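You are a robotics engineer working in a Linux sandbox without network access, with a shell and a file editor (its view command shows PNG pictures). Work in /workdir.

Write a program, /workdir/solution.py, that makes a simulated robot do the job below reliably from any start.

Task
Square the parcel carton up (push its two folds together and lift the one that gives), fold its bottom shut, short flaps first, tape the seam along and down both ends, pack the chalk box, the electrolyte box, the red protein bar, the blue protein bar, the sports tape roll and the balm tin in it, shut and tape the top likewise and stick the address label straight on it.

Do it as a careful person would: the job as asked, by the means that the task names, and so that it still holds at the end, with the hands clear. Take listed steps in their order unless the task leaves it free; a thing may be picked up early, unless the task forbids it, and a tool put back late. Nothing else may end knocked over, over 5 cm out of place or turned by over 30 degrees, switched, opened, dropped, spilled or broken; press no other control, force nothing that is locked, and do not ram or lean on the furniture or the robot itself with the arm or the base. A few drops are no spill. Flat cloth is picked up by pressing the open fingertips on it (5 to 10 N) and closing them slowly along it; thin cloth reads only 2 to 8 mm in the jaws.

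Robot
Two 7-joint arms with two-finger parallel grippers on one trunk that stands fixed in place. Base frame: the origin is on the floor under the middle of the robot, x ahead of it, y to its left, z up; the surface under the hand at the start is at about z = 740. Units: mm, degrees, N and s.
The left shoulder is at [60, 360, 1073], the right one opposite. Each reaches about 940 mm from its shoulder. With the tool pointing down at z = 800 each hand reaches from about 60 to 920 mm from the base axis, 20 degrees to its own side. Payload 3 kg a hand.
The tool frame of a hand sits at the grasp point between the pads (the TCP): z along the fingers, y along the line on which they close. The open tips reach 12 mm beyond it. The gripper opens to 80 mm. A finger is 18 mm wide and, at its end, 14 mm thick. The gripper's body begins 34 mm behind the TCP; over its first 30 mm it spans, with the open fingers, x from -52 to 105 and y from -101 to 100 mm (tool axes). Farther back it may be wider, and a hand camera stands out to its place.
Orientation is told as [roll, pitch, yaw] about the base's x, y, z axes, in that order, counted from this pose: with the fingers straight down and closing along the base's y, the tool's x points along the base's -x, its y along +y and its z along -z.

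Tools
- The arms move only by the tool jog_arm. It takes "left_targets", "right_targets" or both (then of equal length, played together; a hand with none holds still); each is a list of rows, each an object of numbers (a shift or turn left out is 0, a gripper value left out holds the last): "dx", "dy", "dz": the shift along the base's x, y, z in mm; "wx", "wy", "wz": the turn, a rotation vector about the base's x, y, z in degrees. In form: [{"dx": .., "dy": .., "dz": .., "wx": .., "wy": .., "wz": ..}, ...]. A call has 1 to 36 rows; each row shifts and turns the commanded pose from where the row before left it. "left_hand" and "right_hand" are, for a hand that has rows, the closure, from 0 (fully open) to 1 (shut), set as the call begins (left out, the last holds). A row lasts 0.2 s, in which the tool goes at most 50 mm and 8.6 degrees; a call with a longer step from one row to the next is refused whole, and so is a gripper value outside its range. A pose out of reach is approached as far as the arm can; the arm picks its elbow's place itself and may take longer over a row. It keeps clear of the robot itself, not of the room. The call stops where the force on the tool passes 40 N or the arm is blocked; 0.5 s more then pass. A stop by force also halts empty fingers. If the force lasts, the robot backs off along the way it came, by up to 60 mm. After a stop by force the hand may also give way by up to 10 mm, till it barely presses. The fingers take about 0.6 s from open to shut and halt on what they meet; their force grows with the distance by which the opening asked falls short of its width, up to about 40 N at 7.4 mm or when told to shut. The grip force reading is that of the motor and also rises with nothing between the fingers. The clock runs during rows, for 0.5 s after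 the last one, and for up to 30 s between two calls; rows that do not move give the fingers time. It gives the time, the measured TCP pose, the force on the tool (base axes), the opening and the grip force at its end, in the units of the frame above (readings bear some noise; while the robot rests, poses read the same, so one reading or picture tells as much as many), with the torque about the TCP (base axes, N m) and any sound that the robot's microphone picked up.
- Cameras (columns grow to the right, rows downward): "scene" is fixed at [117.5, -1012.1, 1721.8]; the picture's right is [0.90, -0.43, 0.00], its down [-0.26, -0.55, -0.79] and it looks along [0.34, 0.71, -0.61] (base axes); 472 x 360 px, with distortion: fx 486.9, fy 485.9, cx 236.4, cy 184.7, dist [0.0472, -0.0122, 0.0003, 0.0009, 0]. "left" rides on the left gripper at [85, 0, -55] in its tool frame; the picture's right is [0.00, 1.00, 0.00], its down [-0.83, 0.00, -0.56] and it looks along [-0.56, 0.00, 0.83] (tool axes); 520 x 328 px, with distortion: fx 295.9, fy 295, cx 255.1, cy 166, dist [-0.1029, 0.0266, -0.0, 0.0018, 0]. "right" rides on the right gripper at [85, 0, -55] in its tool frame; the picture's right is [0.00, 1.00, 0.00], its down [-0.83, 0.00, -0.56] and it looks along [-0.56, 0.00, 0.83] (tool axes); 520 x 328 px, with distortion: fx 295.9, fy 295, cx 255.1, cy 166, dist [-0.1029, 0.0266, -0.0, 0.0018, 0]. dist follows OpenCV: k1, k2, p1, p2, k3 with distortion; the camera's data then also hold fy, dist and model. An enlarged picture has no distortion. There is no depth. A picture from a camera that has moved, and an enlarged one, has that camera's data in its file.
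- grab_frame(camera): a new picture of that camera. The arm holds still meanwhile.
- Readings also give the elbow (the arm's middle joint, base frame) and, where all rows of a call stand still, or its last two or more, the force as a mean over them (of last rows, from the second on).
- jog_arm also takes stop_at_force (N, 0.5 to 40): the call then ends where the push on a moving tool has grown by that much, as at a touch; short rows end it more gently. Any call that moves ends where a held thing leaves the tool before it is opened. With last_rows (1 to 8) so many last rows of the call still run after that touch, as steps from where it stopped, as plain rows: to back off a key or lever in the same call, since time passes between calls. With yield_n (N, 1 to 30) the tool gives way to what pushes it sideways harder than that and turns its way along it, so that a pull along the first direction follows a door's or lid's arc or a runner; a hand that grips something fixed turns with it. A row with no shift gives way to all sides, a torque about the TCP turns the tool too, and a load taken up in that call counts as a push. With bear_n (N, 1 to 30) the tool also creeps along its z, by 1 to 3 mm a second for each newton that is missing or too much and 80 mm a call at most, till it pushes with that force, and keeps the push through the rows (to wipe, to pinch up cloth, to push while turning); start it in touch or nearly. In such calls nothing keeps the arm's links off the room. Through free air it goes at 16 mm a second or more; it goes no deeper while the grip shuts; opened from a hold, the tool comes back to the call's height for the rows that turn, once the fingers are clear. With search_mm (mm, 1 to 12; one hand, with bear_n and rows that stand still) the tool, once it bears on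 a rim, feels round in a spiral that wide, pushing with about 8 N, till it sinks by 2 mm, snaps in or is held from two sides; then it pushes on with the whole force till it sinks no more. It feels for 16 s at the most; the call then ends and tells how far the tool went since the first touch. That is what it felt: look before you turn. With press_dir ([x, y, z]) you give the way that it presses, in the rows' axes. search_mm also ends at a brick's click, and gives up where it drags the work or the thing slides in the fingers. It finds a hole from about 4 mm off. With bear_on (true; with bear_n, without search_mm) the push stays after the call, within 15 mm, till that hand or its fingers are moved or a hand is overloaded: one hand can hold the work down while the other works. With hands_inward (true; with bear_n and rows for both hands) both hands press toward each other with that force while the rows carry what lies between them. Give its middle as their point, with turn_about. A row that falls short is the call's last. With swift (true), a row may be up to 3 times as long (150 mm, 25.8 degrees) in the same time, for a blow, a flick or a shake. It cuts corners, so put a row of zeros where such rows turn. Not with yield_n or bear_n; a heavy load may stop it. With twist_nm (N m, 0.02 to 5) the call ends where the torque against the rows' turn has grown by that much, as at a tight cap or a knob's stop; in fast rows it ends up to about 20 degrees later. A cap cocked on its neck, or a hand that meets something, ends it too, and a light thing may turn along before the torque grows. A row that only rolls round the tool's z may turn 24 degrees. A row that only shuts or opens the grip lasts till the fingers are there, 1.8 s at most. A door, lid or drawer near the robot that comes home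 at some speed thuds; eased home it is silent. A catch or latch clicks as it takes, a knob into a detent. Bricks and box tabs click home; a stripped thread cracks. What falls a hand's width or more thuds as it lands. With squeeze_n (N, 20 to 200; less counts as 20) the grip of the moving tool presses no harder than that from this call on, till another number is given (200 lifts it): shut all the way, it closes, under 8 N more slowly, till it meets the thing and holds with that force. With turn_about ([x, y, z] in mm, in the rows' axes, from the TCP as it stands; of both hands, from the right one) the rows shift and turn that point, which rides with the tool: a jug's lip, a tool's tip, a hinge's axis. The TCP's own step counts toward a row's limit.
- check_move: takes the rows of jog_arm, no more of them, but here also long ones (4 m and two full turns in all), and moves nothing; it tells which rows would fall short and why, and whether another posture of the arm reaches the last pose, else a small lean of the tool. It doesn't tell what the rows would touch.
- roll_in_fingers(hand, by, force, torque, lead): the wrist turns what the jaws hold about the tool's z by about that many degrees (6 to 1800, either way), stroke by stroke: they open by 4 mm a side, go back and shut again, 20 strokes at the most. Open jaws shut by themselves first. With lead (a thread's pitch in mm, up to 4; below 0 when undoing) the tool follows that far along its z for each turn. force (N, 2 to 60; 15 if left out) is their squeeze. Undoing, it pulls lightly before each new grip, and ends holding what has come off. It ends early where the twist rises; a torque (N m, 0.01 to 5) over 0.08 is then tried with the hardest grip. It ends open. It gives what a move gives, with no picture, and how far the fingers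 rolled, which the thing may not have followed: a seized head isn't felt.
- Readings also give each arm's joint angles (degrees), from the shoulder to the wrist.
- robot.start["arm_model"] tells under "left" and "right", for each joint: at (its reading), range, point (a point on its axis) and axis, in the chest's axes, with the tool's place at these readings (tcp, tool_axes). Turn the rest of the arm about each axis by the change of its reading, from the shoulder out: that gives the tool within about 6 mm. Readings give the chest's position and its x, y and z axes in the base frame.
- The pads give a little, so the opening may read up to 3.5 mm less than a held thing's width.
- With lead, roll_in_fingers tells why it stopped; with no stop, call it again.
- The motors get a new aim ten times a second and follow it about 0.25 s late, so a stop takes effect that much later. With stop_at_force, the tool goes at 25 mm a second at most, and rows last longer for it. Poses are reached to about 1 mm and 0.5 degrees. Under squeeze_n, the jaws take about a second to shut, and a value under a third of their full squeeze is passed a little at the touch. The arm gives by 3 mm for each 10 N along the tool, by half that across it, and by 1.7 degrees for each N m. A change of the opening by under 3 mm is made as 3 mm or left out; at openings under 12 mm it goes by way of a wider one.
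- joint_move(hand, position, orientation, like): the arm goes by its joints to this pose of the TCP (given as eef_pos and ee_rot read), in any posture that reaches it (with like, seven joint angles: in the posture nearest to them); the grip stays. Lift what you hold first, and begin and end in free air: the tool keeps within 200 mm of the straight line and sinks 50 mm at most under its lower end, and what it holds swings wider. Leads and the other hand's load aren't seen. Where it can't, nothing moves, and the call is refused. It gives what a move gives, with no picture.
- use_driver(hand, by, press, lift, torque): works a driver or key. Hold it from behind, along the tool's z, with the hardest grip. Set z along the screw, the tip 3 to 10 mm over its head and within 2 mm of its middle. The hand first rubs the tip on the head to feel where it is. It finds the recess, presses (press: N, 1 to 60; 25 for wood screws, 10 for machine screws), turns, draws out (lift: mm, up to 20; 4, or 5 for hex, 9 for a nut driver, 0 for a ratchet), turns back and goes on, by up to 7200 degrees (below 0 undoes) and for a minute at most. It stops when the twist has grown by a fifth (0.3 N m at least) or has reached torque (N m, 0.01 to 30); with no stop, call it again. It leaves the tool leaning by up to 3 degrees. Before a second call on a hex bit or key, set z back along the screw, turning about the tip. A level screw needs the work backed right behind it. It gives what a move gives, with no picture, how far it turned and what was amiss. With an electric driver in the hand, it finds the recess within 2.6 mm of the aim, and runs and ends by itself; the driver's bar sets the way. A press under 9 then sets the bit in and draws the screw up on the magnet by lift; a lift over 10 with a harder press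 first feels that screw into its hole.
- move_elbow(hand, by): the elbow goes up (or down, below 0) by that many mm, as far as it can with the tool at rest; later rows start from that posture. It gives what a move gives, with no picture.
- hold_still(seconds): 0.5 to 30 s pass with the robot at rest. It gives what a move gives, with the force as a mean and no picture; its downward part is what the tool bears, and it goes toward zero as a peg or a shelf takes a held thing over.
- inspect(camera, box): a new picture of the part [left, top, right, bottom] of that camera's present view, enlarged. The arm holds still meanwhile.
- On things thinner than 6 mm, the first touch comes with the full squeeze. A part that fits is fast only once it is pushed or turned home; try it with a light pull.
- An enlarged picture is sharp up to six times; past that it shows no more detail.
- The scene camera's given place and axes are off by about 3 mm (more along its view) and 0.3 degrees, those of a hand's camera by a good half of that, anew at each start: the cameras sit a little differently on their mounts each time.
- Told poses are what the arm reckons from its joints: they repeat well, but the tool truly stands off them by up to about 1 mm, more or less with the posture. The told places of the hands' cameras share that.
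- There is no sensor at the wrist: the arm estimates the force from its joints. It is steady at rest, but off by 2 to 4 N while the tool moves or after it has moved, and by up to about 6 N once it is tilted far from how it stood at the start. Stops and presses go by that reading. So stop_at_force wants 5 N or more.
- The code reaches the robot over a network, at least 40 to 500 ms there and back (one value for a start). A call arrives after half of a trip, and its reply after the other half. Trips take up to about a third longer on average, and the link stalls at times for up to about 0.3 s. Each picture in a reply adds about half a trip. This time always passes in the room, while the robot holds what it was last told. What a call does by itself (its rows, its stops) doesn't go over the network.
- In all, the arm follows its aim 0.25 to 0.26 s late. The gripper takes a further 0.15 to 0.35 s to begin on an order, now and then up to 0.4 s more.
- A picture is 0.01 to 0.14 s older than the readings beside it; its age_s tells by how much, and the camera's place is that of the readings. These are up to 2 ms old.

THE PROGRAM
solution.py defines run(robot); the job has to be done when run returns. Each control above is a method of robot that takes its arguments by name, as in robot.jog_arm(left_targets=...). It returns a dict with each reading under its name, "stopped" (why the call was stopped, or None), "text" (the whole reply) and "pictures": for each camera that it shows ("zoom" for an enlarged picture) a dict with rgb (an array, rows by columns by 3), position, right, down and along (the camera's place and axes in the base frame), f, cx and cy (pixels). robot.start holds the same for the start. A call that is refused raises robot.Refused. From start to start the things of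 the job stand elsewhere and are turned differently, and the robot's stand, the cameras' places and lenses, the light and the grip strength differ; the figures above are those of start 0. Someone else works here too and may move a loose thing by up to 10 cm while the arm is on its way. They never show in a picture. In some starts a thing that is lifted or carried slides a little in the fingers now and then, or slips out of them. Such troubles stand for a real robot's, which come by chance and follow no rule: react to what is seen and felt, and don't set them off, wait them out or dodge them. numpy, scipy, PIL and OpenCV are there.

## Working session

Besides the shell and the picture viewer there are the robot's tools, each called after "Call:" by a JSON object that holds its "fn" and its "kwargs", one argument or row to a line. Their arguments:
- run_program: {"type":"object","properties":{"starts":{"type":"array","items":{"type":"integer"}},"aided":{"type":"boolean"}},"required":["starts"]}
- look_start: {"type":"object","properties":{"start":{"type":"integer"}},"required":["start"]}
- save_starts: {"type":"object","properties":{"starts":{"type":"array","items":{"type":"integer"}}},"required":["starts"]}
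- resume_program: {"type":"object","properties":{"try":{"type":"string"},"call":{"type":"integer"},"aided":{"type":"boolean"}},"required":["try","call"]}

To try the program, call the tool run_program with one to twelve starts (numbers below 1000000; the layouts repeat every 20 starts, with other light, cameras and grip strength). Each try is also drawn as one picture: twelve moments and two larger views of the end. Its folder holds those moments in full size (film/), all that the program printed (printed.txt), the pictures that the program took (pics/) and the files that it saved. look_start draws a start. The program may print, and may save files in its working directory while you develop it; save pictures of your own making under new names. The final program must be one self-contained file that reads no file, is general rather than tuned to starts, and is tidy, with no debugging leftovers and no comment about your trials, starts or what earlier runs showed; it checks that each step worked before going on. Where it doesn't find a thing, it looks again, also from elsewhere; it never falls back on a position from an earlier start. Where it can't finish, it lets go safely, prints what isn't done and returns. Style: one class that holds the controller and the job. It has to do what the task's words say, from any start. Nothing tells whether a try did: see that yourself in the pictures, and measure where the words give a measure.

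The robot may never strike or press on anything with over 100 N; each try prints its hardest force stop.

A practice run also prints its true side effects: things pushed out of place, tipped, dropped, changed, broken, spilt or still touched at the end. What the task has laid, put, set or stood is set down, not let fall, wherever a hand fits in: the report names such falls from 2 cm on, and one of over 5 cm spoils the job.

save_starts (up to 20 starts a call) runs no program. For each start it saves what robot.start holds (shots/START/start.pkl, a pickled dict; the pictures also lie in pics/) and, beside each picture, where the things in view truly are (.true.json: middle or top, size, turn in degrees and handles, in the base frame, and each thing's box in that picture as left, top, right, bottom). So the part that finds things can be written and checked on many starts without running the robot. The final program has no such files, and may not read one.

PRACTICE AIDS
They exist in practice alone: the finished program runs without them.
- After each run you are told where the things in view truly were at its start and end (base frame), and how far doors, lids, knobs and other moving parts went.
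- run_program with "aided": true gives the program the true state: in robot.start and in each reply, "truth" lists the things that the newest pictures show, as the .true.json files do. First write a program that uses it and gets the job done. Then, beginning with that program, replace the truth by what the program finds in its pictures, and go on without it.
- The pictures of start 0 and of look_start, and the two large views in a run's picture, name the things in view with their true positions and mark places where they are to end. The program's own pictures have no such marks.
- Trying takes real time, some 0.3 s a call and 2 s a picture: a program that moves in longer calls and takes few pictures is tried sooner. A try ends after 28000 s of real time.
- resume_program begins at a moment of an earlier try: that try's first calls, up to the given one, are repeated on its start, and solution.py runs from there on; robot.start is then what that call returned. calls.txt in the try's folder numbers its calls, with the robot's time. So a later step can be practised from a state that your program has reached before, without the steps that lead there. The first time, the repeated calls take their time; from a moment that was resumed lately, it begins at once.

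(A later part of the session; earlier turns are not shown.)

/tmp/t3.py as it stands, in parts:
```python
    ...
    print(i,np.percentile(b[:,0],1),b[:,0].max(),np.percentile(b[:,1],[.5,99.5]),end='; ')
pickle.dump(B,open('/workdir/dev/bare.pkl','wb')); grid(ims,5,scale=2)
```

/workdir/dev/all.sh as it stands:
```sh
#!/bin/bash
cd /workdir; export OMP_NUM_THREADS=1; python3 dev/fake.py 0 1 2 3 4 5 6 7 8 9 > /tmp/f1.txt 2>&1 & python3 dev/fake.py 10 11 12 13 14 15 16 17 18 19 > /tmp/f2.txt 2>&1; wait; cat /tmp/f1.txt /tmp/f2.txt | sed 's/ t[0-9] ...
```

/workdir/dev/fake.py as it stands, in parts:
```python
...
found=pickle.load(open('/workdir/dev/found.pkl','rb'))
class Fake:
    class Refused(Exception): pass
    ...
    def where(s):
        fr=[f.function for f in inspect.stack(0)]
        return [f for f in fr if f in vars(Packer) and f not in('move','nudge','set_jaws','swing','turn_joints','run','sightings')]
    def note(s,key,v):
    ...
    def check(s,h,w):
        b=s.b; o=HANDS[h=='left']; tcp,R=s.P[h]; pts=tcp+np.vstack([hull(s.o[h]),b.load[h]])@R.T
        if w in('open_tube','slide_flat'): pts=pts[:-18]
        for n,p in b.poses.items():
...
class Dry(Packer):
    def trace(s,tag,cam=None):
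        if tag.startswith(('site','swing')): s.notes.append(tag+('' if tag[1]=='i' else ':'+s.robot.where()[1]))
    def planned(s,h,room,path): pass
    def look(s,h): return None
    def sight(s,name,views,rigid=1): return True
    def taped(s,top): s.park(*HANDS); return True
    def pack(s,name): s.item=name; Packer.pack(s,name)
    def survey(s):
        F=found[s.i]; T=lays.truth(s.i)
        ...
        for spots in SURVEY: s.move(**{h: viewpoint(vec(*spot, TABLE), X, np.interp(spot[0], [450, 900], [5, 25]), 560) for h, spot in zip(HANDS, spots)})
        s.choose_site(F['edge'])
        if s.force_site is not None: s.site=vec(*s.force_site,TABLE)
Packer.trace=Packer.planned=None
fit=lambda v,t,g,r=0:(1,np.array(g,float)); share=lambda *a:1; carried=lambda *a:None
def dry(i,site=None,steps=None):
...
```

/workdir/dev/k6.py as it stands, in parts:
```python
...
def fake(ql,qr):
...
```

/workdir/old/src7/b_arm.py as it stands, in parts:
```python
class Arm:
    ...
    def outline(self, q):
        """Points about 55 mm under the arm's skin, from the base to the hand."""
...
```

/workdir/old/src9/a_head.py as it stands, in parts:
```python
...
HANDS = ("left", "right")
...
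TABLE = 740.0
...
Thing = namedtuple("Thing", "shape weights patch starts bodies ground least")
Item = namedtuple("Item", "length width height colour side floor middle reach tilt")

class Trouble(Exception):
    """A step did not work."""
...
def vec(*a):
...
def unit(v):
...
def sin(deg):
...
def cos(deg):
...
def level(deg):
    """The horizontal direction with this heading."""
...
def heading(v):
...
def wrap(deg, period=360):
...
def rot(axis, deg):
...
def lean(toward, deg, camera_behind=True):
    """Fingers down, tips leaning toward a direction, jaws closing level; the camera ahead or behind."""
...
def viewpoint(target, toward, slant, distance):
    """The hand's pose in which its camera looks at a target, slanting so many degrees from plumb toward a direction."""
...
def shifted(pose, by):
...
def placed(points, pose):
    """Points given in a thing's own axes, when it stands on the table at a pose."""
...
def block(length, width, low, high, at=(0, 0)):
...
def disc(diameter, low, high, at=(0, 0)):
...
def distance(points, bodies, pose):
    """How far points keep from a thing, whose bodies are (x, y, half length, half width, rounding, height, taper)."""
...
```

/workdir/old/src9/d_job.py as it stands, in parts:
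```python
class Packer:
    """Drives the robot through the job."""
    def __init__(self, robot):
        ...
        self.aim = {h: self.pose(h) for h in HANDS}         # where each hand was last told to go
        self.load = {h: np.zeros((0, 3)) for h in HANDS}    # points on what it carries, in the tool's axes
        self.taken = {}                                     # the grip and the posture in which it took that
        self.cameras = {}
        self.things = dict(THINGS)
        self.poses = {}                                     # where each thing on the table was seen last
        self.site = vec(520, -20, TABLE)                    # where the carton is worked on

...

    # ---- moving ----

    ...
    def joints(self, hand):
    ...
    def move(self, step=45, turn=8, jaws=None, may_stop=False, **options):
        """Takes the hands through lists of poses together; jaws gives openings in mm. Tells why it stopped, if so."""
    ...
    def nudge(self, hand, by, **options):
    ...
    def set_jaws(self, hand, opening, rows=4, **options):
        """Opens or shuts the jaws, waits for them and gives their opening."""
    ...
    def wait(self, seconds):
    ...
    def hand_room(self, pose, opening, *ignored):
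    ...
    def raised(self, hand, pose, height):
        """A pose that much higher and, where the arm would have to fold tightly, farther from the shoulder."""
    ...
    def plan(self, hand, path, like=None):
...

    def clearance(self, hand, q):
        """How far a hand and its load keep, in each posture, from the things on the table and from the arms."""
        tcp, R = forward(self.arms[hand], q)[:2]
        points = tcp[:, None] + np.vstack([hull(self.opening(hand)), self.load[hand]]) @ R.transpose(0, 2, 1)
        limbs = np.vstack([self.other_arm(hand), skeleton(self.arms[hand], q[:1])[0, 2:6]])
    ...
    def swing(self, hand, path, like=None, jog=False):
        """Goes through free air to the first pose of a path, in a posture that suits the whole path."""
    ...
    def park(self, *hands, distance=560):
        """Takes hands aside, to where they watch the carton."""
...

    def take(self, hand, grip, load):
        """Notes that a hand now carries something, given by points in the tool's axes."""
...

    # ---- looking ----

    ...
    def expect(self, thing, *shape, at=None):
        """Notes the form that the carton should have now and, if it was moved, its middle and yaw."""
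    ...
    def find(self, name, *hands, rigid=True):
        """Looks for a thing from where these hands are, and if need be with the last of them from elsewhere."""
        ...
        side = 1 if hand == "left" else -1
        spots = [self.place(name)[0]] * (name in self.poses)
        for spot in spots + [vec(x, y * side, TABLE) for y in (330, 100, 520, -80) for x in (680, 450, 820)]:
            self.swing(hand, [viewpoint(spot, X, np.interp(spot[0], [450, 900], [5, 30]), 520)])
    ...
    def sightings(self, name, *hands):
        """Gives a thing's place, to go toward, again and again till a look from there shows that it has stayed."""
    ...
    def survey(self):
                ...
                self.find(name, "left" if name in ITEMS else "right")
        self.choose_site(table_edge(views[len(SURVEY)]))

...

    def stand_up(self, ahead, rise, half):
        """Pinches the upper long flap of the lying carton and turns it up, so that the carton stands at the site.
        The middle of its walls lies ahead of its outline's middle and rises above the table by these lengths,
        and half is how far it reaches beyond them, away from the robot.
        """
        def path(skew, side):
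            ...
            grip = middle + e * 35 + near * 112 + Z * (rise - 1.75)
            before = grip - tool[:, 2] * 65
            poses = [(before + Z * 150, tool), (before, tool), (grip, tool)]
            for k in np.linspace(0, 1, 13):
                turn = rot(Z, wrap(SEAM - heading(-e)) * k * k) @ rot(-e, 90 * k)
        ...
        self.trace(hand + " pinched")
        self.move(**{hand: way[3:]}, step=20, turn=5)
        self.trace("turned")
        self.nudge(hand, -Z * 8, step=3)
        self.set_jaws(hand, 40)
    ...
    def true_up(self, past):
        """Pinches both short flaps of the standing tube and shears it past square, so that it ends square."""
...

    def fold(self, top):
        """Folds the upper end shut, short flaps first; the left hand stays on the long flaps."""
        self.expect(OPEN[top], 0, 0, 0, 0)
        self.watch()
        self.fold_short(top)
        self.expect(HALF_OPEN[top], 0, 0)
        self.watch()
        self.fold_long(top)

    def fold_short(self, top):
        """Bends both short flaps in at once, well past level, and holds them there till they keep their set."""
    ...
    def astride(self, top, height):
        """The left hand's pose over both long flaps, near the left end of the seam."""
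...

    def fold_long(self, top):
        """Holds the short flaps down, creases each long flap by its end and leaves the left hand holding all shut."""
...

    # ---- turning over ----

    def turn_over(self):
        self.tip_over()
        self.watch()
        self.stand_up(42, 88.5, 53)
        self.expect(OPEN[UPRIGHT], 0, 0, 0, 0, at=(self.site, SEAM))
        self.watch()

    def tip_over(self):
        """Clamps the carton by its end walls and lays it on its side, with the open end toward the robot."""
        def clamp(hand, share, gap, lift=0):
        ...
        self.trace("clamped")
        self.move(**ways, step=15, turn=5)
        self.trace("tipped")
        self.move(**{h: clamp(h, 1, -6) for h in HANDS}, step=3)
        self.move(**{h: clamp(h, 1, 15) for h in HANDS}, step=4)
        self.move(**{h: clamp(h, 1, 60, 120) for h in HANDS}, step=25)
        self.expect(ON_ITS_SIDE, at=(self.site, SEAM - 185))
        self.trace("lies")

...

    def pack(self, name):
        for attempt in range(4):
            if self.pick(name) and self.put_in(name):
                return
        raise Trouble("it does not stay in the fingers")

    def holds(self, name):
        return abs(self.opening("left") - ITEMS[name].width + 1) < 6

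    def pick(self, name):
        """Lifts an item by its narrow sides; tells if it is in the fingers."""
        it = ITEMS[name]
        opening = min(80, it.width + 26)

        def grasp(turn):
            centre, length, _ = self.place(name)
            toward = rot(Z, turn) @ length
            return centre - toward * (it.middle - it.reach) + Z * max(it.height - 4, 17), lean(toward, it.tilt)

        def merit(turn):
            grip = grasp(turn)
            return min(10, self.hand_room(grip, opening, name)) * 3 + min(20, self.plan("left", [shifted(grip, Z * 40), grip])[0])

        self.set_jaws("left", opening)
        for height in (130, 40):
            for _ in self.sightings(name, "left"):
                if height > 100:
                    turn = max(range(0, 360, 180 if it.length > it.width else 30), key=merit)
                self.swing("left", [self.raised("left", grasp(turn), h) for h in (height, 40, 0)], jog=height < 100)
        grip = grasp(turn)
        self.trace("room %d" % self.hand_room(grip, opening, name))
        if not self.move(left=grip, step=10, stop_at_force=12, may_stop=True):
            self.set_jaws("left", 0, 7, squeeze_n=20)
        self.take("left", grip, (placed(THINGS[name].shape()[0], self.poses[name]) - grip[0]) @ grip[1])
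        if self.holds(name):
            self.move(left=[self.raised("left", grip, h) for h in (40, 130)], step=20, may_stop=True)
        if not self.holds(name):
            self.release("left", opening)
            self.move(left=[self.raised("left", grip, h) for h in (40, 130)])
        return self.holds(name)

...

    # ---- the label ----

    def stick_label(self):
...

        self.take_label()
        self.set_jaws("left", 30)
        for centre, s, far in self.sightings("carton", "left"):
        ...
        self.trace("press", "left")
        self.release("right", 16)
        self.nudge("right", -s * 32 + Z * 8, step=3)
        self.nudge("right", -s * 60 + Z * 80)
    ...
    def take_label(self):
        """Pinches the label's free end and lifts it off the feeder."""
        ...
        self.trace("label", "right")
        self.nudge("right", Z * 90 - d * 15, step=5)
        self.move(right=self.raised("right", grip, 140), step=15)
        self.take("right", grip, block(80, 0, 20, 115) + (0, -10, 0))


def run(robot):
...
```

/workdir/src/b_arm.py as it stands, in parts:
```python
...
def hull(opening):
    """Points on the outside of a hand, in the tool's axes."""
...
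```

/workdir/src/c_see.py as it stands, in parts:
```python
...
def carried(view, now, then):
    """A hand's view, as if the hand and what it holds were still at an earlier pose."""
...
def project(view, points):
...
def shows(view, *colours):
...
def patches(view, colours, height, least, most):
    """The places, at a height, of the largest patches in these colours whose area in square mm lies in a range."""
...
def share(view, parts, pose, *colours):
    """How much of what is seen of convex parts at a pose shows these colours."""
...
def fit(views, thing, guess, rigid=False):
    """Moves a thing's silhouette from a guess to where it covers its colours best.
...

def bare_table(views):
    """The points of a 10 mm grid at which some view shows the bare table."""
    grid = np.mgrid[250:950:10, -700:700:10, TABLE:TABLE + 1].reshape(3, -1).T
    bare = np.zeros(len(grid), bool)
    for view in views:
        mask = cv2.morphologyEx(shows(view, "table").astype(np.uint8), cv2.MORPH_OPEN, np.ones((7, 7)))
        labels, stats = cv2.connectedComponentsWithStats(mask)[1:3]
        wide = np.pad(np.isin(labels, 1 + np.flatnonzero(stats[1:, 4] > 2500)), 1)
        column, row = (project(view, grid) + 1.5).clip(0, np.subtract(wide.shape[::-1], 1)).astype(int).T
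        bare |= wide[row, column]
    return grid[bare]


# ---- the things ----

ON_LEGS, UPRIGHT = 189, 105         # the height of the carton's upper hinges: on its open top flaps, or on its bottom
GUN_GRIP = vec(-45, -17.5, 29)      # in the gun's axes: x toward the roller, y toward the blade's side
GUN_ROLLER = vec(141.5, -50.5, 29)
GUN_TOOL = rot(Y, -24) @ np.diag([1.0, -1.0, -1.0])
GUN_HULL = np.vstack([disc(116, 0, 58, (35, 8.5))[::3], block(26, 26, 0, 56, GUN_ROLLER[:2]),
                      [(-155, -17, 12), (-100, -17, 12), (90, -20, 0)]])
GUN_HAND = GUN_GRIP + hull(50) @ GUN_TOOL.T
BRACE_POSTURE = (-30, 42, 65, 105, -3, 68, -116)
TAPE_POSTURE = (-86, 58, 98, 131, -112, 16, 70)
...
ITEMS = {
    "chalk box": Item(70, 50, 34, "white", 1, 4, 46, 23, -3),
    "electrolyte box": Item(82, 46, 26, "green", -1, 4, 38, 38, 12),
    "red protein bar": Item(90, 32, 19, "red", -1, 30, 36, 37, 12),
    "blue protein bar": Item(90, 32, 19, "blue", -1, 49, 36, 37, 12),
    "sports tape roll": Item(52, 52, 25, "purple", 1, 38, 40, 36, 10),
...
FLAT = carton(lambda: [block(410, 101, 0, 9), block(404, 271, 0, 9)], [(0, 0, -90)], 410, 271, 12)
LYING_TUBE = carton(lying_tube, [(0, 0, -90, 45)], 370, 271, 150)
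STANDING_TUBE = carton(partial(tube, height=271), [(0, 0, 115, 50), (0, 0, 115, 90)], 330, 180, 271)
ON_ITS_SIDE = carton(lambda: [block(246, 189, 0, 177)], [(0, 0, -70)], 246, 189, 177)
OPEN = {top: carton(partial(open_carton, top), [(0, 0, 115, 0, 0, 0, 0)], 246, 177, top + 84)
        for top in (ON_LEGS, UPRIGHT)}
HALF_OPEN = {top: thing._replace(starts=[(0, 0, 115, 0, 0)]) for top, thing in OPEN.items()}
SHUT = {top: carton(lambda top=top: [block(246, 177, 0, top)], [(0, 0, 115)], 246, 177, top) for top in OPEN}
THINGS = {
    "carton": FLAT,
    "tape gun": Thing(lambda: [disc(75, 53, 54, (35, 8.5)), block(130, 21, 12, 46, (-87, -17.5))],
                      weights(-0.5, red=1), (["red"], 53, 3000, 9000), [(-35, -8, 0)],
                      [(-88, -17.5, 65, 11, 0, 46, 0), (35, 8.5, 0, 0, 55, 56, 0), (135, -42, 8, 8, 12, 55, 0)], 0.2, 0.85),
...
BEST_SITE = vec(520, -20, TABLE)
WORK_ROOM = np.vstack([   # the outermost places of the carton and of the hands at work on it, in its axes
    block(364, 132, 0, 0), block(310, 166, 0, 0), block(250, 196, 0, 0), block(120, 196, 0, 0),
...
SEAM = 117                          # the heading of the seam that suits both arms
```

View /tmp/m.png

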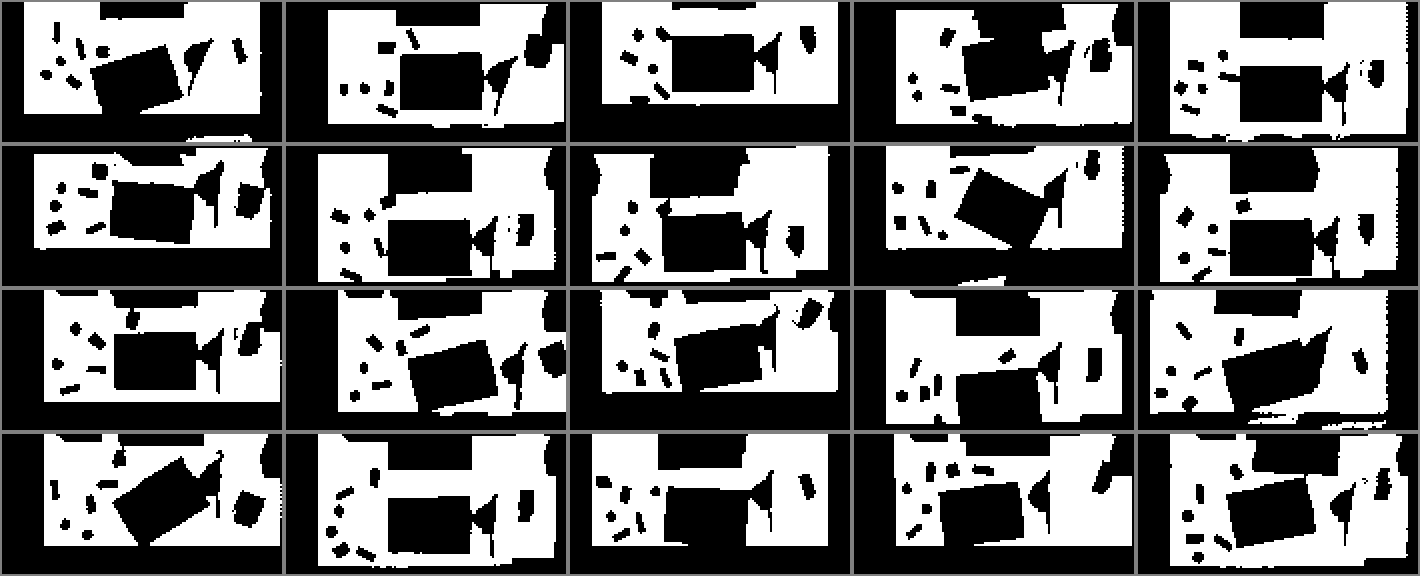

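```bash
cd /workdir && python3 - <<'EOF'
p='src/c_see.py'; s=open(p).read()
a=s.index('def bare_table'); b=s.index('# ---- the things')
s=s[:a]+'''def bare_table(views):
    """The points of a 10 mm grid at which some view shows the bare table."""
    grid = np.moveaxis(np.mgrid[250:950:10, -700:700:10, TABLE:TABLE + 1][..., 0], 0, -1)
    bare = np.zeros(grid.shape[:2], np.uint8)
    for view in views:
        mask = cv2.morphologyEx(shows(view, "table").astype(np.uint8), cv2.MORPH_OPEN, np.ones((7, 7)))
        bare |= cv2.remap(mask, project(view, grid).astype(np.float32), None, cv2.INTER_NEAREST)
    labels, stats = cv2.connectedComponentsWithStats(bare, connectivity=4)[1:3]
    return grid[labels == 1 + np.argmax(stats[1:, 4])]


'''+s[b:]
open(p,'w').write(s)

p='src/d_job.py'; s=open(p).read()
def rep(a,b,new):
    global s
    i=s.index(a); j=s.index(b,i); s=s[:i]+new+s[j:]
def sub(old,new):
    global s
    assert s.count(old)==1,(s.count(old),old); s=s.replace(old,new)

rep('        self.site = vec(520','    # ---- moving ----','''        self.site = BEST_SITE                               # where the carton is worked on
        self.bare = None                                    # free places on the table
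        self.gun_home = None                                # where the gun belongs, while it is set aside

    def steps(self):
        return [("find the things", self.survey),
                ("make room", self.make_room),
                ("open the carton", self.open_up),
                ("square it", self.square_up),
                ("fold the bottom shut", partial(self.fold, ON_LEGS)),
                ("tape the bottom", partial(self.seal, ON_LEGS)),
                ("turn the carton over", self.turn_over),
                *[("pack the " + name, partial(self.pack, name)) for name in ITEMS],
                ("fold the top shut", partial(self.fold, UPRIGHT)),
                ("tape the top", partial(self.seal, UPRIGHT)),
                ("stick the label on", self.stick_label)]

    def run(self):
        steps = self.steps()
        for k, (what, step) in enumerate(steps):
            self.trace("== " + what)
            if not any(self.attempt(what, step) for _ in range(4)):
                return print("Not done: " + ", ".join(what for what, _ in steps[k:]) + ".")
        print("The parcel is packed, taped and labelled.")

    def attempt(self, what, step):
        """Tells if a step works; if not, the hands get clear, so that it can begin anew."""
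        try:
            step()
            return True
        except (Trouble, self.robot.Refused) as why:
            print(f"Trouble in trying to {what}: {why}")
            self.trouble()
        for clear in (self.back_off, self.put_back, self.park):
            for hand in reversed(HANDS):
                try:
                    clear(hand)
                except (Trouble, self.robot.Refused) as why:
                    print(f"The {hand} hand does not get clear: {why}")
        return False

''')
sub('''        self.load = {h: np.zeros((0, 3)) for h in HANDS}    # points on what it carries, in the tool's axes
        self.taken = {}                                     # the grip and the posture in which it took that
''','''        self.loads = {}                                     # what each hand carries
''')
sub("np.vstack([hull(self.opening(hand)), self.load[hand]]) @ R.transpose(0, 2, 1)","self.outline(hand) @ R.transpose(0, 2, 1)")
sub('''    def clearance(self, hand, q):''','''    def outline(self, hand):
        """Points on a hand and on its load, in the tool's axes."""
        return np.vstack([hull(self.opening(hand)), *[self.loads[h].points for h in self.loads if h == hand]])

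    def clearance(self, hand, q):''')
rep('    def take(self, hand','    # ---- looking ----','''    def back_off(self, hand):
        """Draws a hand back and up from where it works; what it does not carry, it lets go."""
        self.aim[hand] = self.pose(hand)
        if hand not in self.loads:
            self.set_jaws(hand, max(24, self.opening(hand)), squeeze_n=200, may_stop=True)
        if self.aim[hand][0][2] < TABLE + 330:
            self.nudge(hand, -50 * self.aim[hand][1][:, 2] + Z * 10, step=10, may_stop=True)
            self.nudge(hand, Z * 90, step=20, may_stop=True)

    # ---- carrying ----

    def lift(self, hand, name, grip, points, width):
        """Lifts the thing of this width that a hand has gripped; the points outline it in its own axes."""
        seat = self.poses[name]
        self.loads[hand] = Load(name, seat, grip, np.degrees(self.joints(hand)),
                                (placed(points, seat) - grip[0]) @ grip[1], width)
        self.check_load(hand)
        del self.poses[name]
        self.move(**{hand: shifted(grip, Z * 30)}, step=6)
        self.move(**{hand: [self.raised(hand, grip, h) for h in (60, 150)]}, step=20)
        self.check_load(hand)

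    def check_load(self, hand):
        if abs(self.opening(hand) - self.loads[hand].width) > 6:
            load = self.loads.pop(hand)
            self.poses[load.name] = load.seat
            raise Trouble(f"the {load.name} is not in the fingers")

    def release(self, hand, opening):
        self.set_jaws(hand, min(80, opening), squeeze_n=200)
        del self.loads[hand]

    def put_back(self, hand, seat=None):
        """Sets what a hand carries down where it was taken, or else at a pose."""
        if hand not in self.loads:
            return
        self.check_load(hand)
        load = self.loads[hand]
        seat = load.seat if seat is None else seat
        turn = rot(Z, seat[2] - load.seat[2])
        grip = vec(*seat[:2], 0) + turn @ (load.grip[0] - (*load.seat[:2], 0)), turn @ load.grip[1]
        self.swing(hand, [self.raised(hand, grip, 140), shifted(grip, Z * 45), grip], load.posture)
        self.move(**{hand: [shifted(grip, Z * 60), shifted(grip, Z * 25)]}, step=25)
        self.move(**{hand: shifted(grip, -Z * 2)}, step=3, stop_at_force=12, may_stop=True)
        self.release(hand, load.width + 30)
        self.poses[load.name] = seat
        self.move(**{hand: shifted(grip, Z * 45)}, step=12)
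        self.move(**{hand: self.raised(hand, grip, 130)})

    def drag(self, along, height, shift):
        """Presses the left fingertips on the carton, down to a height, and slides it over the table."""
        centre, length, _ = self.place("carton")
        press = centre + length * along + Z * (height + 12), lean(length * np.sign(-length[1]), 0)
        self.set_jaws("left", 66)
        self.swing("left", [shifted(press, Z * 60), press, shifted(press, shift)])
        self.move(left=shifted(press, Z * 20), step=20)
        self.move(left=press, step=3)
        self.trace("pressed")
        self.move(left=shifted(press, shift), step=5)
        self.trace("slid")
        self.nudge("left", Z * 50, step=10)
        self.poses["carton"] = self.poses["carton"] + shift

''')
sub('''        spots = [self.place(name)[0]] * (name in self.poses)
''','''        spots = [self.place(name)[0]] if name in self.poses else []
''')
rep('        self.choose_site(table_edge','    def stand_up(','''        self.bare = bare_table(views)
        self.choose_site()

    # ---- making room ----

    def choose_site(self):
        """Picks the place for the carton that suits the arms best and has the least in its way."""
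        sites = np.array([(x, y, TABLE) for x in range(440, 620, 5) for y in range(-130, 100, 5)])
        room = self.room(sites[:, None] + WORK_ROOM @ rot(Z, SEAM).T, "carton", "tape gun", *ITEMS).min(1)
        loose = sum(np.interp(leeway(name, self.poses[name], sites), [-1, 0, 12], [-weight, -3, 0])
                    for name, weight in {"tape gun": 16, **dict.fromkeys(ITEMS, 8)}.items())
        x, y = sites.T[:2]
        reach = np.min([x - 475, 0.8 * (x - 520) - y, 600 - x - 0.5 * y, x - np.percentile(self.bare[:, 0], 1) - 140], 0)
        score = (4 * room.clip(None, 4) + room.clip(None, 15) + loose + 4 * reach.clip(None, 0)
                 - 0.002 * ((sites - BEST_SITE) ** 2).sum(1))
        self.site = sites[np.argmax(score)]
        self.trace("site %s room %d reach %d" % (self.site[:2], room[np.argmax(score)], reach[np.argmax(score)]))

    def make_room(self):
        """Sets aside what lies in the way of the work."""
        for name in ("tape gun", *ITEMS):
            if leeway(name, self.poses[name], self.site[None])[0] < 0:
                if name in ITEMS:
                    self.pick(name)
                    self.put_back("left", self.free_spot("left"))
                else:
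                    self.take_gun()
                    self.gun_home = self.loads["right"].seat if self.gun_home is None else self.gun_home
                    self.put_back("right", self.free_spot("right"))
                self.trace("aside %s %s" % (name, self.poses[name].round()))

    def free_spot(self, hand):
        """The best pose for the thing that a hand carries, on the bare table and out of the way."""
        load, base = self.loads[hand], self.arms[hand].points[0]
        own = (self.outline(hand) @ load.grip[1].T + load.grip[0] - (*load.seat[:2], TABLE)) @ rot(Z, load.seat[2])
        bare, best = cKDTree(self.bare[:, :2]), (-np.inf, None)
        for place in self.bare[(self.bare[:, :2] % 20 == 0).all(1) & (abs(self.bare[:, 1] - base[1]) < 250)]:
            for yaw in [load.seat[2]] if load.name in ITEMS else (-60, -30, 0, 30):
                spot = vec(*place[:2], yaw)
                points = placed(own, spot)
                if bare.query(points[-len(load.points):, :2])[0].max() < 10:
                    reach = np.linalg.norm((points[0] - base)[:2])
                    merit = (min(self.room(points).min(), leeway(load.name, spot, self.site[None])[0], 40)
                             - 0.002 * (reach - 480) ** 2 - 0.1 * abs(wrap(yaw - load.seat[2])))
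                    best = max(best, (merit, spot), key=lambda both: both[0])
        self.trace("spot %.0f" % best[0], None)
        return best[1]

    # ---- erecting the carton ----

    def open_up(self):
        if self.things["carton"] is LYING_TUBE and self.watch()[0] < 10:
            self.expect(FLAT)
        if self.things["carton"] is FLAT or self.poses["carton"][3] < 28:
            self.open_tube()
            if self.watch()[0] < 28:
                raise Trouble("it does not stay open")

    def square_up(self):
        if self.things["carton"] is LYING_TUBE:
            slant = self.poses["carton"][3]
            self.stand_up(0, 1.5 + 87 * sin(slant), 136, STANDING_TUBE, slant + 4)
        for _ in range(3):
            slant, = self.watch()
            if abs(slant - 89) < 6:
                return
            self.true_up(133 if slant < 90 else 60)
        raise Trouble("it does not stay square")

    def open_tube(self):
        """Pushes the folds together, lifts the right one and holds the tube open till the creases keep some set."""
        first, = self.poses["carton"][3:] if len(self.poses["carton"]) > 3 else [2]

        def slide(angle):
            return 168 * (cos(first) - cos(min(angle, 75)))

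        def left(angle, press):
            tilt = np.interp(angle, [42, 60, 75, 88], [0, 12, 29, 39])
            clear = np.interp(angle, [12, 30, 75, 88], [2.2, 4, 4, 14])
            under = max(0, clear + 18 * sin(tilt) - 5) * cos(angle) / sin(angle)
            along = slide(angle) + under - 12 * sin(tilt) - 9 * cos(tilt) + press
            return fold + e * along + Z * (clear + 12 * cos(tilt) + 9 * sin(tilt)), lean(e, tilt)

        def right(angle, press):
            edge = fold + e * (slide(angle) + 240 + 170 * cos(angle)) + Z * (170 * sin(angle) + 1.5)
            return edge + e * (9 - press) + Z * 9, lean(-e, 0)

        def over(height):
            """Both hands above the carton, a little inside its folds."""
            return dict(left=shifted(left(first, 20), Z * (8 + height + 30 * sin(first))),
                        right=shifted(right(first, 20), Z * (8 + height)))

        def squeeze(angles, presses):
            self.move(left=list(map(left, angles, presses)), right=list(map(right, angles, presses)))

        if first < 10:
            centre, e, across = self.place("carton")
            along_fold = centre + e * 205 + np.outer(np.linspace(-135, 135, 19), across)
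            gap = distance(along_fold, THINGS["tape gun"].bodies, self.poses["tape gun"]).min()
            if gap < 30:
                self.drag(0, 5.5, e * (gap - 34))
        self.move(**{h: [self.aim[h]] * 3 for h in HANDS}, jaws=dict(left=64, right=6))
        for height in (170, 35):
            for centre, e, _ in self.sightings("carton", *HANDS):
                fold = centre - e * (120 + 85 * cos(first))
                for hand, pose in over(height).items():
                    self.swing(hand, [pose, over(0)[hand]], jog=height < 100)
        self.move(left=[over(5)["left"], shifted(over(5)["left"], -e * 27), left(first, -7)],
                  right=[over(5)["right"], shifted(over(5)["right"], e * 27), right(first, -7)], step=4)
        self.expect(LYING_TUBE, 36, at=(fold + e * (slide(36) + 120 + 85 * cos(36)), heading(e)))
        angles = np.r_[2, 3, 4, 5, 6, 8, 10, 12, np.linspace(15, 75, 20), 78, 81].clip(first)
        presses = np.interp(angles, [6, 12, 25, 45], [13, 6, 3, 1.5])
        self.move(left=left(first, presses[0]), right=right(first, presses[0]), step=3)
        self.trace("squeezed")
        squeeze(angles[1:], presses[1:])
        self.trace("open")
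        self.wait(24)
        squeeze(np.linspace(78, 45, 12), [-2] * 12)
        self.trace("back")
        self.nudge("left", -e * 45, step=4)
        self.move(left=shifted(self.aim["left"], Z * 200), right=shifted(self.aim["right"], Z * 130 + e * 15))

''')
sub('''    def stand_up(self, ahead, rise, half):''','''    def stand_up(self, ahead, rise, half, *form):''')
sub('''        and half is how far it reaches beyond them, away from the robot.
''','''        and half is how far it reaches beyond them, away from the robot. It ends in the given form.
''')
sub('''            before = grip - tool[:, 2] * 65
            poses = [(before + Z * 150, tool), (before, tool), (grip, tool)]
''','''            pinch = grip + Z * max(0, TABLE + 114 - grip[2]), tool
            poses = [shifted(pinch, Z * 150 - tool[:, 2] * 65), shifted(pinch, -tool[:, 2] * 65), pinch]
''')
sub('''        self.move(**{hand: way[3:]}, step=20, turn=5)
        self.trace("turned")
''','''        self.move(**{hand: way[3:10]}, step=20, turn=5)
        self.expect(*form, at=(self.site, SEAM))
        self.move(**{hand: way[10:]}, step=20, turn=5)
        self.trace("turned")
''')
rep('    def fold(self, top):','    def fold_short(','''    def fold(self, top):
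        """Folds the upper end shut, short flaps first; the left hand stays on the long flaps."""
        if self.things["carton"] is not HALF_OPEN[top]:
            self.expect(OPEN[top], 0, 0, 0, 0)
            self.watch()
            self.fold_short(top)
            self.expect(HALF_OPEN[top], 0, 0)
        self.fold_long(top, *self.watch())

''')
rep('    def fold_long(self, top):','    # ---- turning over ----','''    def fold_long(self, top, near_angle, far_angle):
        """Holds the short flaps down, creases each long flap by its end and leaves the left hand holding all shut."""
        def hold(height):
            return centre + Z * (top + 7.5 + height), lean(-far, 24, False)

        def pinch(side, angle, out=0):
            turn = rot(s, -angle * side)
            return centre + far * 87 * side + Z * (top - 2) - s * (98 + out) + turn @ Z * 68, turn @ lean(s, 70, False)

        def crease(side, start, end):
            self.move(right=[pinch(side, angle) for angle in np.linspace(start, end, 8)[1:]], step=15)

        def grasp(side, angle):
            self.move(right=pinch(side, angle, 50), jaws=dict(right=44))
            self.move(right=pinch(side, angle), step=20)
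            if not 1 < self.set_jaws("right", 0) < 8:
                raise Trouble("the long flap is not in the fingers")

        def let_go(side, angle):
            self.set_jaws("right", 30)
            self.move(right=pinch(side, angle, 55), step=15)

        self.move(**{h: [self.aim[h]] * 3 for h in HANDS}, jaws=dict(left=80, right=44))
        for centre, s, far in self.sightings("carton", *HANDS):
            self.swing("left", [hold(130), hold(0), self.astride(top, 130), self.astride(top, 0)])
            self.swing("right", [shifted(pinch(-1, 0, 90), Z * 40), *[pinch(k, a) for k in (-1, 1) for a in (0, 68)]])
        grasp(-1, near_angle)
        if near_angle < 20:
            self.move(left=hold(45))
            self.move(left=hold(0), step=8)
            self.trace("hold")
            crease(-1, near_angle, 40)
            self.move(left=shifted(hold(60), s * 10 + far * 15))
        self.move(left=[shifted(hold(130), s * 60 + far * 20), self.astride(top, 130)])
        crease(-1, 40, 68)
        self.wait(15)
        crease(-1, 68, 40)
        let_go(-1, 40)
        self.poses["carton"][3] = 38
        self.trace("f1")
        grasp(1, far_angle)
        crease(1, far_angle, 68)
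        self.wait(5)
        crease(1, 68, 45)
        self.move(left=self.astride(top, 75))
        self.move(left=self.astride(top, 44), step=8)
        self.trace("f2")
        let_go(1, 45)
        self.press_shut(top)
        self.nudge("right", Z * 100 - s * 60)
        self.trace("shut")

    def press_shut(self, top):
        self.move(left=self.astride(top, 0), step=6, jaws=dict(left=66))
        self.move(left=self.astride(top, -7), step=3)
        self.expect(SHUT[top])

    # ---- taping ----

    def seal(self, top):
        """Tapes the seam, which the left hand holds shut, puts the gun down and checks the strip."""
        if self.pose("left")[0][2] > TABLE + top + 30:
            self.expect(HALF_OPEN[top], 60, 60)
            self.watch()
            self.set_jaws("left", 80)
            self.swing("left", [self.astride(top, 130), self.astride(top, 0)])
            self.move(left=self.astride(top, 60), step=15)
            self.press_shut(top)
        centre, s, far = self.place("carton")
        self.swing("right", [viewpoint(centre + Z * top * 0.7, unit(s + far * 0.6), 35, 380)])
        self.find("carton", "left", "right")
        self.take_gun()
        self.tape(top)
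        home = self.gun_home if top == UPRIGHT else None
        if home is not None:
            self.move(right=shifted(self.aim["right"], -s * 100))
            shifts = np.outer(range(0, 130, 10), Y)
            room = leeway("tape gun", home, centre + shifts, OUTLINE, SHUT[top])
            if room[0] < 5:
                self.drag(85, top - 6, shifts[np.argmax(room.clip(None, 15))])
        self.park("left", distance=760)
        self.put_back("right", home)
        self.check_tape(top)

    def check_tape(self, top):
        """Sees that the carton stays shut, with tape along its seam and down both ends."""
        self.park(*HANDS)
        views = {h: self.look(h) for h in HANDS}
        if not self.sight("carton", list(views.values())):
            raise Trouble("the flaps do not stay shut")
        shares = []
        for hand, side in zip(HANDS, (1, -1)):
            for part in block(110, 24, top, top, (60 * side, 0)), block(0, 24, top - 38, top - 8, (123 * side, 0)):
                shares.append(share(views[hand], [part], self.poses["carton"], "orange", "yellow"))
        self.trace("tape " + str(np.round(shares, 2)))

    def take_gun(self):
        """Lifts the tape gun by its handle, which comes to rest against the hand."""
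        def grasp(aside):
            return placed(GUN_GRIP + Y * aside, self.poses["tape gun"]), rot(Z, self.poses["tape gun"][2]) @ GUN_TOOL

        aside = max((0, 8, -8, 16, -16, 23), key=lambda a: min(6, self.hand_room(grasp(a), 80, "tape gun")))
        self.set_jaws("right", min(80, 50 + 2 * abs(aside)))
        for height in (130, 50):
            for _ in self.sightings("tape gun", "right"):
                grip = grasp(aside)
                self.swing("right", [self.raised("right", grip, h) for h in (height, 45, 0)], jog=height < 100)
        self.move(right=grip, step=10)
        self.set_jaws("right", 0, 6)
        self.poses["tape gun"] += level(self.poses["tape gun"][2] + 90) * aside
        self.lift("right", "tape gun", grip, GUN_HULL, 22)
        self.trace("lifted aside %d" % aside, None)

    def in_hand(self, hand):
        """The pose that a hand's load would have, as it now sits in the fingers, with the hand where it took it."""
        load = self.loads[hand]
        self.check_load(hand)
        views = [carried(self.look(hand), self.pose(hand), load.grip)]
        quality, seat = fit(views, THINGS[load.name], load.seat)
        self.trace("inhand %.2f %s" % (quality, (seat - load.seat).round(1)), hand)
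        return seat if quality > 0.85 and abs(seat - load.seat).max() > 5 else load.seat

    def tape(self, top):
        """Rolls the gun up the right end, along the seam and down the left end, and cuts the tape there."""
        centre, s, far = self.place("carton")
        load = self.loads["right"]

        def gun(along, height, slant):
            u, v = s * sin(slant) - Z * cos(slant), -s * cos(slant) - Z * sin(slant)
            tool = np.column_stack([u, v, np.cross(u, v)]) @ GUN_TOOL
            return centre + s * along + Z * (top + height) - tool @ roller, tool

        def brace(height):
            return centre + far * 76 + s * 60 + Z * (top + 15 + height), lean(-far, 36)

        def roll(step, *stations):
            """Moves the roller on straight lines through (along, height, slant) stations."""
            poses = []
            for station in stations:
                n = int(np.ceil(max(abs(vec(*station) - at) / (step, step, 3)))) or 1
                poses += [gun(*p) for p in np.linspace(at, station, n + 1)[1:]]
                at[:] = station
            self.move(right=poses)

        wall = 123.3 + 12
        at = vec(-wall - 40, 60, 12)
        roller = (placed(GUN_ROLLER, load.seat) - load.grip[0]) @ load.grip[1]
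        self.swing("right", [gun(*at), gun(-wall, -48, 12), gun(-wall, 12, 12), gun(0, 12, 0), gun(wall, 12, -48),
                             gun(wall, -48, -50), gun(wall + 10, -48, -30)], TAPE_POSTURE)
        roller = (placed(GUN_ROLLER, self.in_hand("right")) - load.grip[0]) @ load.grip[1]
        roll(30, (-wall - 40, -48, 12), (-wall - 10, -48, 12))
        for depth in (4, 7, 10, 13, 16):
            roll(3, (-wall + depth, -48, 12))
            self.trace("wall %d" % depth, None)
            if " rip" in self.last["text"]:
                break
        else:
            raise Trouble("the tape does not catch on the wall")
        depth += 2
        roll(6, (-wall + depth, -46, 12), (-wall + depth, -12, 12))
        self.trace("up")
        roll(4, (-wall + depth - 2, 0, 12), (-wall + depth, 9, 12), (-wall + depth + 6, 11, 12), (-wall + 26, 10, 12))
        roll(12, (-20, 10, 5))
        self.trace("top")
        self.move(left=shifted(self.astride(top, 70), s * 40))
        self.swing("left", [shifted(brace(70), s * 30), brace(0)], BRACE_POSTURE)
        self.move(left=brace(15))
        self.move(left=brace(-8), step=4)
        self.trace("brace", None)
        roll(10, (wall - 14, 10, -46))
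        self.trace("end", None)
        roll(4, (wall - 7, 9, -48), (wall - 3, 4, -50), (wall - 6, -5, -50), (wall - 9, -15, -51))
        self.trace("corner", None)
        roll(6, (wall - 9, -48, -51))
        self.trace("down", None)
        roll(4, (wall - 7, -48, -40), (wall - 4, -48, -34))
        self.trace("cut", None)
        roll(10, (wall + 12, -48, -36), (wall + 12, 30, -36))
        roll(25, (wall - 20, 70, -30), (-80, 80, 5))
        self.move(left=shifted(brace(70), s * 30))

''')
rep('    def turn_over(self):','    def tip_over(','''    def turn_over(self):
        if self.things["carton"] is SHUT[ON_LEGS]:
            self.tip_over()
        if self.things["carton"] is ON_ITS_SIDE:
            self.watch()
            self.stand_up(42, 88.5, 53, OPEN[UPRIGHT], 0, 0, 0, 0)
        self.watch()

''')
sub('''        self.move(**ways, step=15, turn=5)
        self.trace("tipped")
''','''        self.move(**{h: ways[h][:8] for h in HANDS}, step=15, turn=5)
        self.expect(ON_ITS_SIDE, at=(self.site, SEAM - 185))
        self.move(**{h: ways[h][8:] for h in HANDS}, step=15, turn=5)
        self.trace("tipped")
''')
sub('''        self.expect(ON_ITS_SIDE, at=(self.site, SEAM - 185))
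        self.trace("lies")''','''        self.trace("lies")''')
rep('    def pack(self, name):','    # ---- the label ----','''    def pack(self, name):
        if name not in self.poses or not self.sight(name, [self.look("left")]):
            if self.lies_inside(name):
                return self.poses.pop(name, None)
        self.pick(name)
        self.put_in(name)
        if not self.lies_inside(name):
            raise Trouble("it is not to be seen in the carton")

    def lies_inside(self, name):
        """Looks into the carton from above and tells if an item shows there."""
        centre, s, far = self.place("carton")
        self.swing("left", [viewpoint(centre + Z * 50, far, 3, 400)])
        view = self.look("left")
        spots = patches(view, THINGS[name].patch[0], ITEMS[name].floor + ITEMS[name].height, 350, 12000)
        self.inside(name, view, spots)
        return any(abs((spot - centre) @ s) < 115 and abs((spot - centre) @ far) < 80 for spot in spots)

    def pick(self, name):
        """Lifts an item by its narrow sides."""
        it = ITEMS[name]
        opening = min(80, it.width + 26)

        def grasp(turn):
            centre, length, _ = self.place(name)
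            toward = rot(Z, turn) @ length
            return centre - toward * (it.middle - it.reach) + Z * max(it.height - 4, 17), lean(toward, it.tilt)

        def merit(turn):
            grip = grasp(turn)
            return (3 * min(10, self.hand_room(grip, opening, name))
                    + min(20, self.plan("left", [shifted(grip, Z * 40), grip])[0]))

        if name not in self.poses:
            self.find(name, "left")
        self.set_jaws("left", opening)
        for height in (130, 40):
            for _ in self.sightings(name, "left"):
                if height > 100:
                    turn = max(range(0, 360, 180 if it.length > it.width else 30), key=merit)
                self.swing("left", [self.raised("left", grasp(turn), h) for h in (height, 40, 0)], jog=height < 100)
        grip = grasp(turn)
        self.trace("room %d" % self.hand_room(grip, opening, name), None)
        self.move(left=grip, step=10, stop_at_force=14)
        self.set_jaws("left", 0, 7, squeeze_n=20)
        self.lift("left", name, grip, THINGS[name].shape()[0], it.width - 1)

    def put_in(self, name):
        """Sets the item in the left hand down on its pile."""
        it = ITEMS[name]

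        def at(height, inward=0):
            return centre + far * it.side * (it.reach - inward) + Z * height, lean(far * it.side, it.tilt)

        low = it.floor + max(it.height - 4, 17) + 1.5
        for centre, s, far in self.sightings("carton", "right"):
            self.swing("left", [at(330), at(low)])
        self.in_hand("left")
        self.move(left=at(225, 14))
        why = self.move(left=[at(168, 14), at(166), at(low)], step=8, stop_at_force=10, may_stop=True)
        self.trace("in %s %.1f" % (bool(why), self.pose("left")[0][2] - TABLE - low), "left")
        if self.pose("left")[0][2] > TABLE + low + 15:
            raise Trouble("it does not go down")
        self.release("left", it.width + 16)
        self.move(left=[at(168), at(230)], step=15)
        self.move(left=at(330))

''')
sub('''        self.take_label()
        self.set_jaws("left", 30)''','''        self.take_label()
        self.set_jaws("left", 30)''')
sub('''        self.release("right", 16)
''','''        self.release("right", 16)
''')
sub('''        self.nudge("right", Z * 90 - d * 15, step=5)
        self.move(right=self.raised("right", grip, 140), step=15)
        self.take("right", grip, block(80, 0, 20, 115) + (0, -10, 0))
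''','''        self.nudge("right", Z * 90 - d * 15, step=5)
        self.move(right=self.raised("right", grip, 140), step=15)
        self.loads["right"] = Load("label", self.poses["label"], grip, np.degrees(self.joints("right")),
                                   block(80, 0, 20, 115) - 10 * Y, 0)
''')
open(p,'w').write(s)

p='src/a_head.py'; s=open(p).read()
sub('''Item = namedtuple''','''Load = namedtuple("Load", "name seat grip posture points width")    # the last two: its outline and its width in the jaws
Item = namedtuple''')
open(p,'w').write(s)
p='src/c_see.py'; s=open(p).read()
sub('''WORK_ROOM = np.vstack([''','''OUTLINE = np.vstack([block(246, width, 0, 0) for width in (177, 90, 0)] + [block(120, 177, 0, 0)])
WORK_ROOM = np.vstack([''')
s+='''

def leeway(name, pose, sites, work=WORK_ROOM, form=OPEN[UPRIGHT]):
    """How far a thing at a pose keeps from the work at each site, and the hand that takes it from the carton there."""
    hand = placed(disc(190, 60, 60)[:18] if name in ITEMS else GUN_HAND, pose) - sites[:, None] * (1, 1, 0)
    return np.minimum(distance(sites[:, None] + work @ rot(Z, SEAM).T, THINGS[name].bodies, pose).min(1) - 5,
                      distance(hand, form.bodies, (0, 0, SEAM)).min(1) - 5)
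'''
open(p,'w').write(s)

p='dev/fake.py'; s=open(p).read()
sub("np.vstack([hull(s.o[h]),b.load[h]])","b.outline(h)")
sub("    def taped(s,top): s.park(*HANDS); return True\n    def pack(s,name): s.item=name; Packer.pack(s,name)\n","""    def check_tape(s,top): s.park(*HANDS)
    def pick(s,name): s.item=name; Packer.pick(s,name)
    def inside(s,*a): pass
    def trouble(s): raise
    def lies_inside(s,name):
        Packer.lies_inside(s,name); return True
    def watch(s):
        if s.things['carton'] is STANDING_TUBE and s.poses['carton'][3]>80: s.poses['carton'][3]=88
        return Packer.watch(s)
""")
sub("s.choose_site(F['edge'])","s.bare=BARE[s.i]; s.choose_site()")
sub("class Fake:","BARE=pickle.load(open('/workdir/dev/bare.pkl','rb'))\nclass Fake:")
sub("text=''","text=' rip'")
sub("share=lambda *a:1;","share=lambda *a:1; patches=lambda *a:[];")
sub("if tag.startswith(('site','swing')): s.notes.append(tag+('' if tag[1]=='i' else ':'+s.robot.where()[1]))","if tag.startswith(('site','swing','aside','spot')): s.notes.append(tag+('' if tag[1]!='w' else ':'+s.robot.where()[1]))")
sub("('move','nudge','set_jaws','swing','turn_joints','run','sightings')","('move','nudge','set_jaws','swing','turn_joints','run','sightings','attempt','lift')")
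sub("if w in('open_tube','slide_flat'): pts=pts[:-18]","if w in('open_tube',): pts=pts[:-18]")
open(p,'w').write(s)
EOF
sed -i "s/; im=np.zeros((70,140).*//; s/; grid(ims,5,scale=2)//" /tmp/t3.py; python3 /tmp/t3.py >/dev/null; dev/all.sh
```

```text
0 site [545. 20.] room 128 reach 0 fold_long.r.ARMS=-4 tape.r.ARMS=2
1 site [515. -60.] room 91 reach 40 open_tube.l.chalk=-7 fold_long.r.ARMS=-4 tape.r.JOINT=-13
2 site [580. -10.] room 96 reach 0 fold_long.r.ARMS=-4 pick.l.JOINT=6
3 site [520. -40.] room 48 reach 40 spot 21 aside red protein bar [ 580. 280. -101.] fold_long.r.ARMS=-4
4 site [520. -20.] room 24 reach 20 spot 1 aside tape gun [ 440. -580. 0.] put_back.r.JOINT=-112 fold_long.r.ARMS=-4
5 site [580. -25.] room 99 reach 0 fold_long.r.ARMS=-4 take_label.r.JOINT=3
6 site [480. -35.] room 14 reach 3 spot -4 aside tape gun [ 720. -340. 0.] put_back.r.JOINT=-81 fold_short.l.JOINT=9 fold_long.r.ARMS=-4 tape.r.JOINT=-8 pick.l.JOINT=-44 take_label.r.JOINT=9
7 site [485. -30.] room 17 reach 2 spot 18 aside tape gun [ 660. -520. 0.] put_back.r.JOINT=1 fold_short.l.JOINT=9 fold_long.r.ARMS=-4 tape.r.JOINT=-11 pick.l.JOINT=1 take_label.r.JOINT=-54
8 site [580. -20.] room 88 reach 0 fold_long.r.ARMS=-4
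9 site [480. -35.] room 14 reach 3 spot -2 aside tape gun [ 560. -540. 0.] take_gun.r.label=-2 put_back.r.JOINT=7 put_back.r.label=-4 fold_short.l.JOINT=8 fold_long.r.ARMS=-4 tape.r.JOINT=-8 pick.l.JOINT=1 pick.l.leaflet=-4 take_label.r.JOINT=-13
10 site [530. -40.] room 110 reach 0 open_tube.l.blue=-2 fold_long.r.ARMS=-4 pick.l.JOINT=5
11 site [505. -35.] room 98 reach 23 stand_up.l.ARMS=-2 fold_long.r.ARMS=-4 pick.l.leaflet=-8
12 site [580. -20.] room 90 reach 0 open_tube.l.red=-9 open_tube.l.blue=-15 fold_long.r.ARMS=-4 pick.l.JOINT=7
13 site [480. -35.] room 14 reach 3 spot -9 aside tape gun [ 620. -360. -30.] spot 24 aside electrolyte box [600. 260. 123.] take_gun.r.label=-2 put_back.r.label=-4 pick.l.JOINT=-42 fold_short.l.JOINT=9 fold_long.r.ARMS=-4 tape.r.JOINT=-9
14 site [520. -20.] room 20 reach 20 spot -6 aside tape gun [ 420. -260. -60.] fold_long.r.ARMS=-4
15 site [530. -20.] room 129 reach 0 fold_long.r.ARMS=-4 take_label.r.JOINT=0
16 site [520. -20.] room 24 reach 20 spot -9 aside tape gun [ 600. -360. 0.] take_gun.r.label=-13 put_back.r.JOINT=-25 put_back.r.label=-14 fold_long.r.ARMS=-4 pick.l.JOINT=2 take_label.r.JOINT=9
17 site [530. 5.] room 26 reach 0 fold_long.r.ARMS=-4 tape.r.ARMS=1
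18 site [530. -20.] room 81 reach 0 spot 36 aside tape gun [ 620. -360. 0.] fold_long.r.ARMS=-4
19 site [490. -25.] room 21 reach 1 fold_long.r.ARMS=-4 tape.r.ARMS=1 pick.l.JOINT=-149
```

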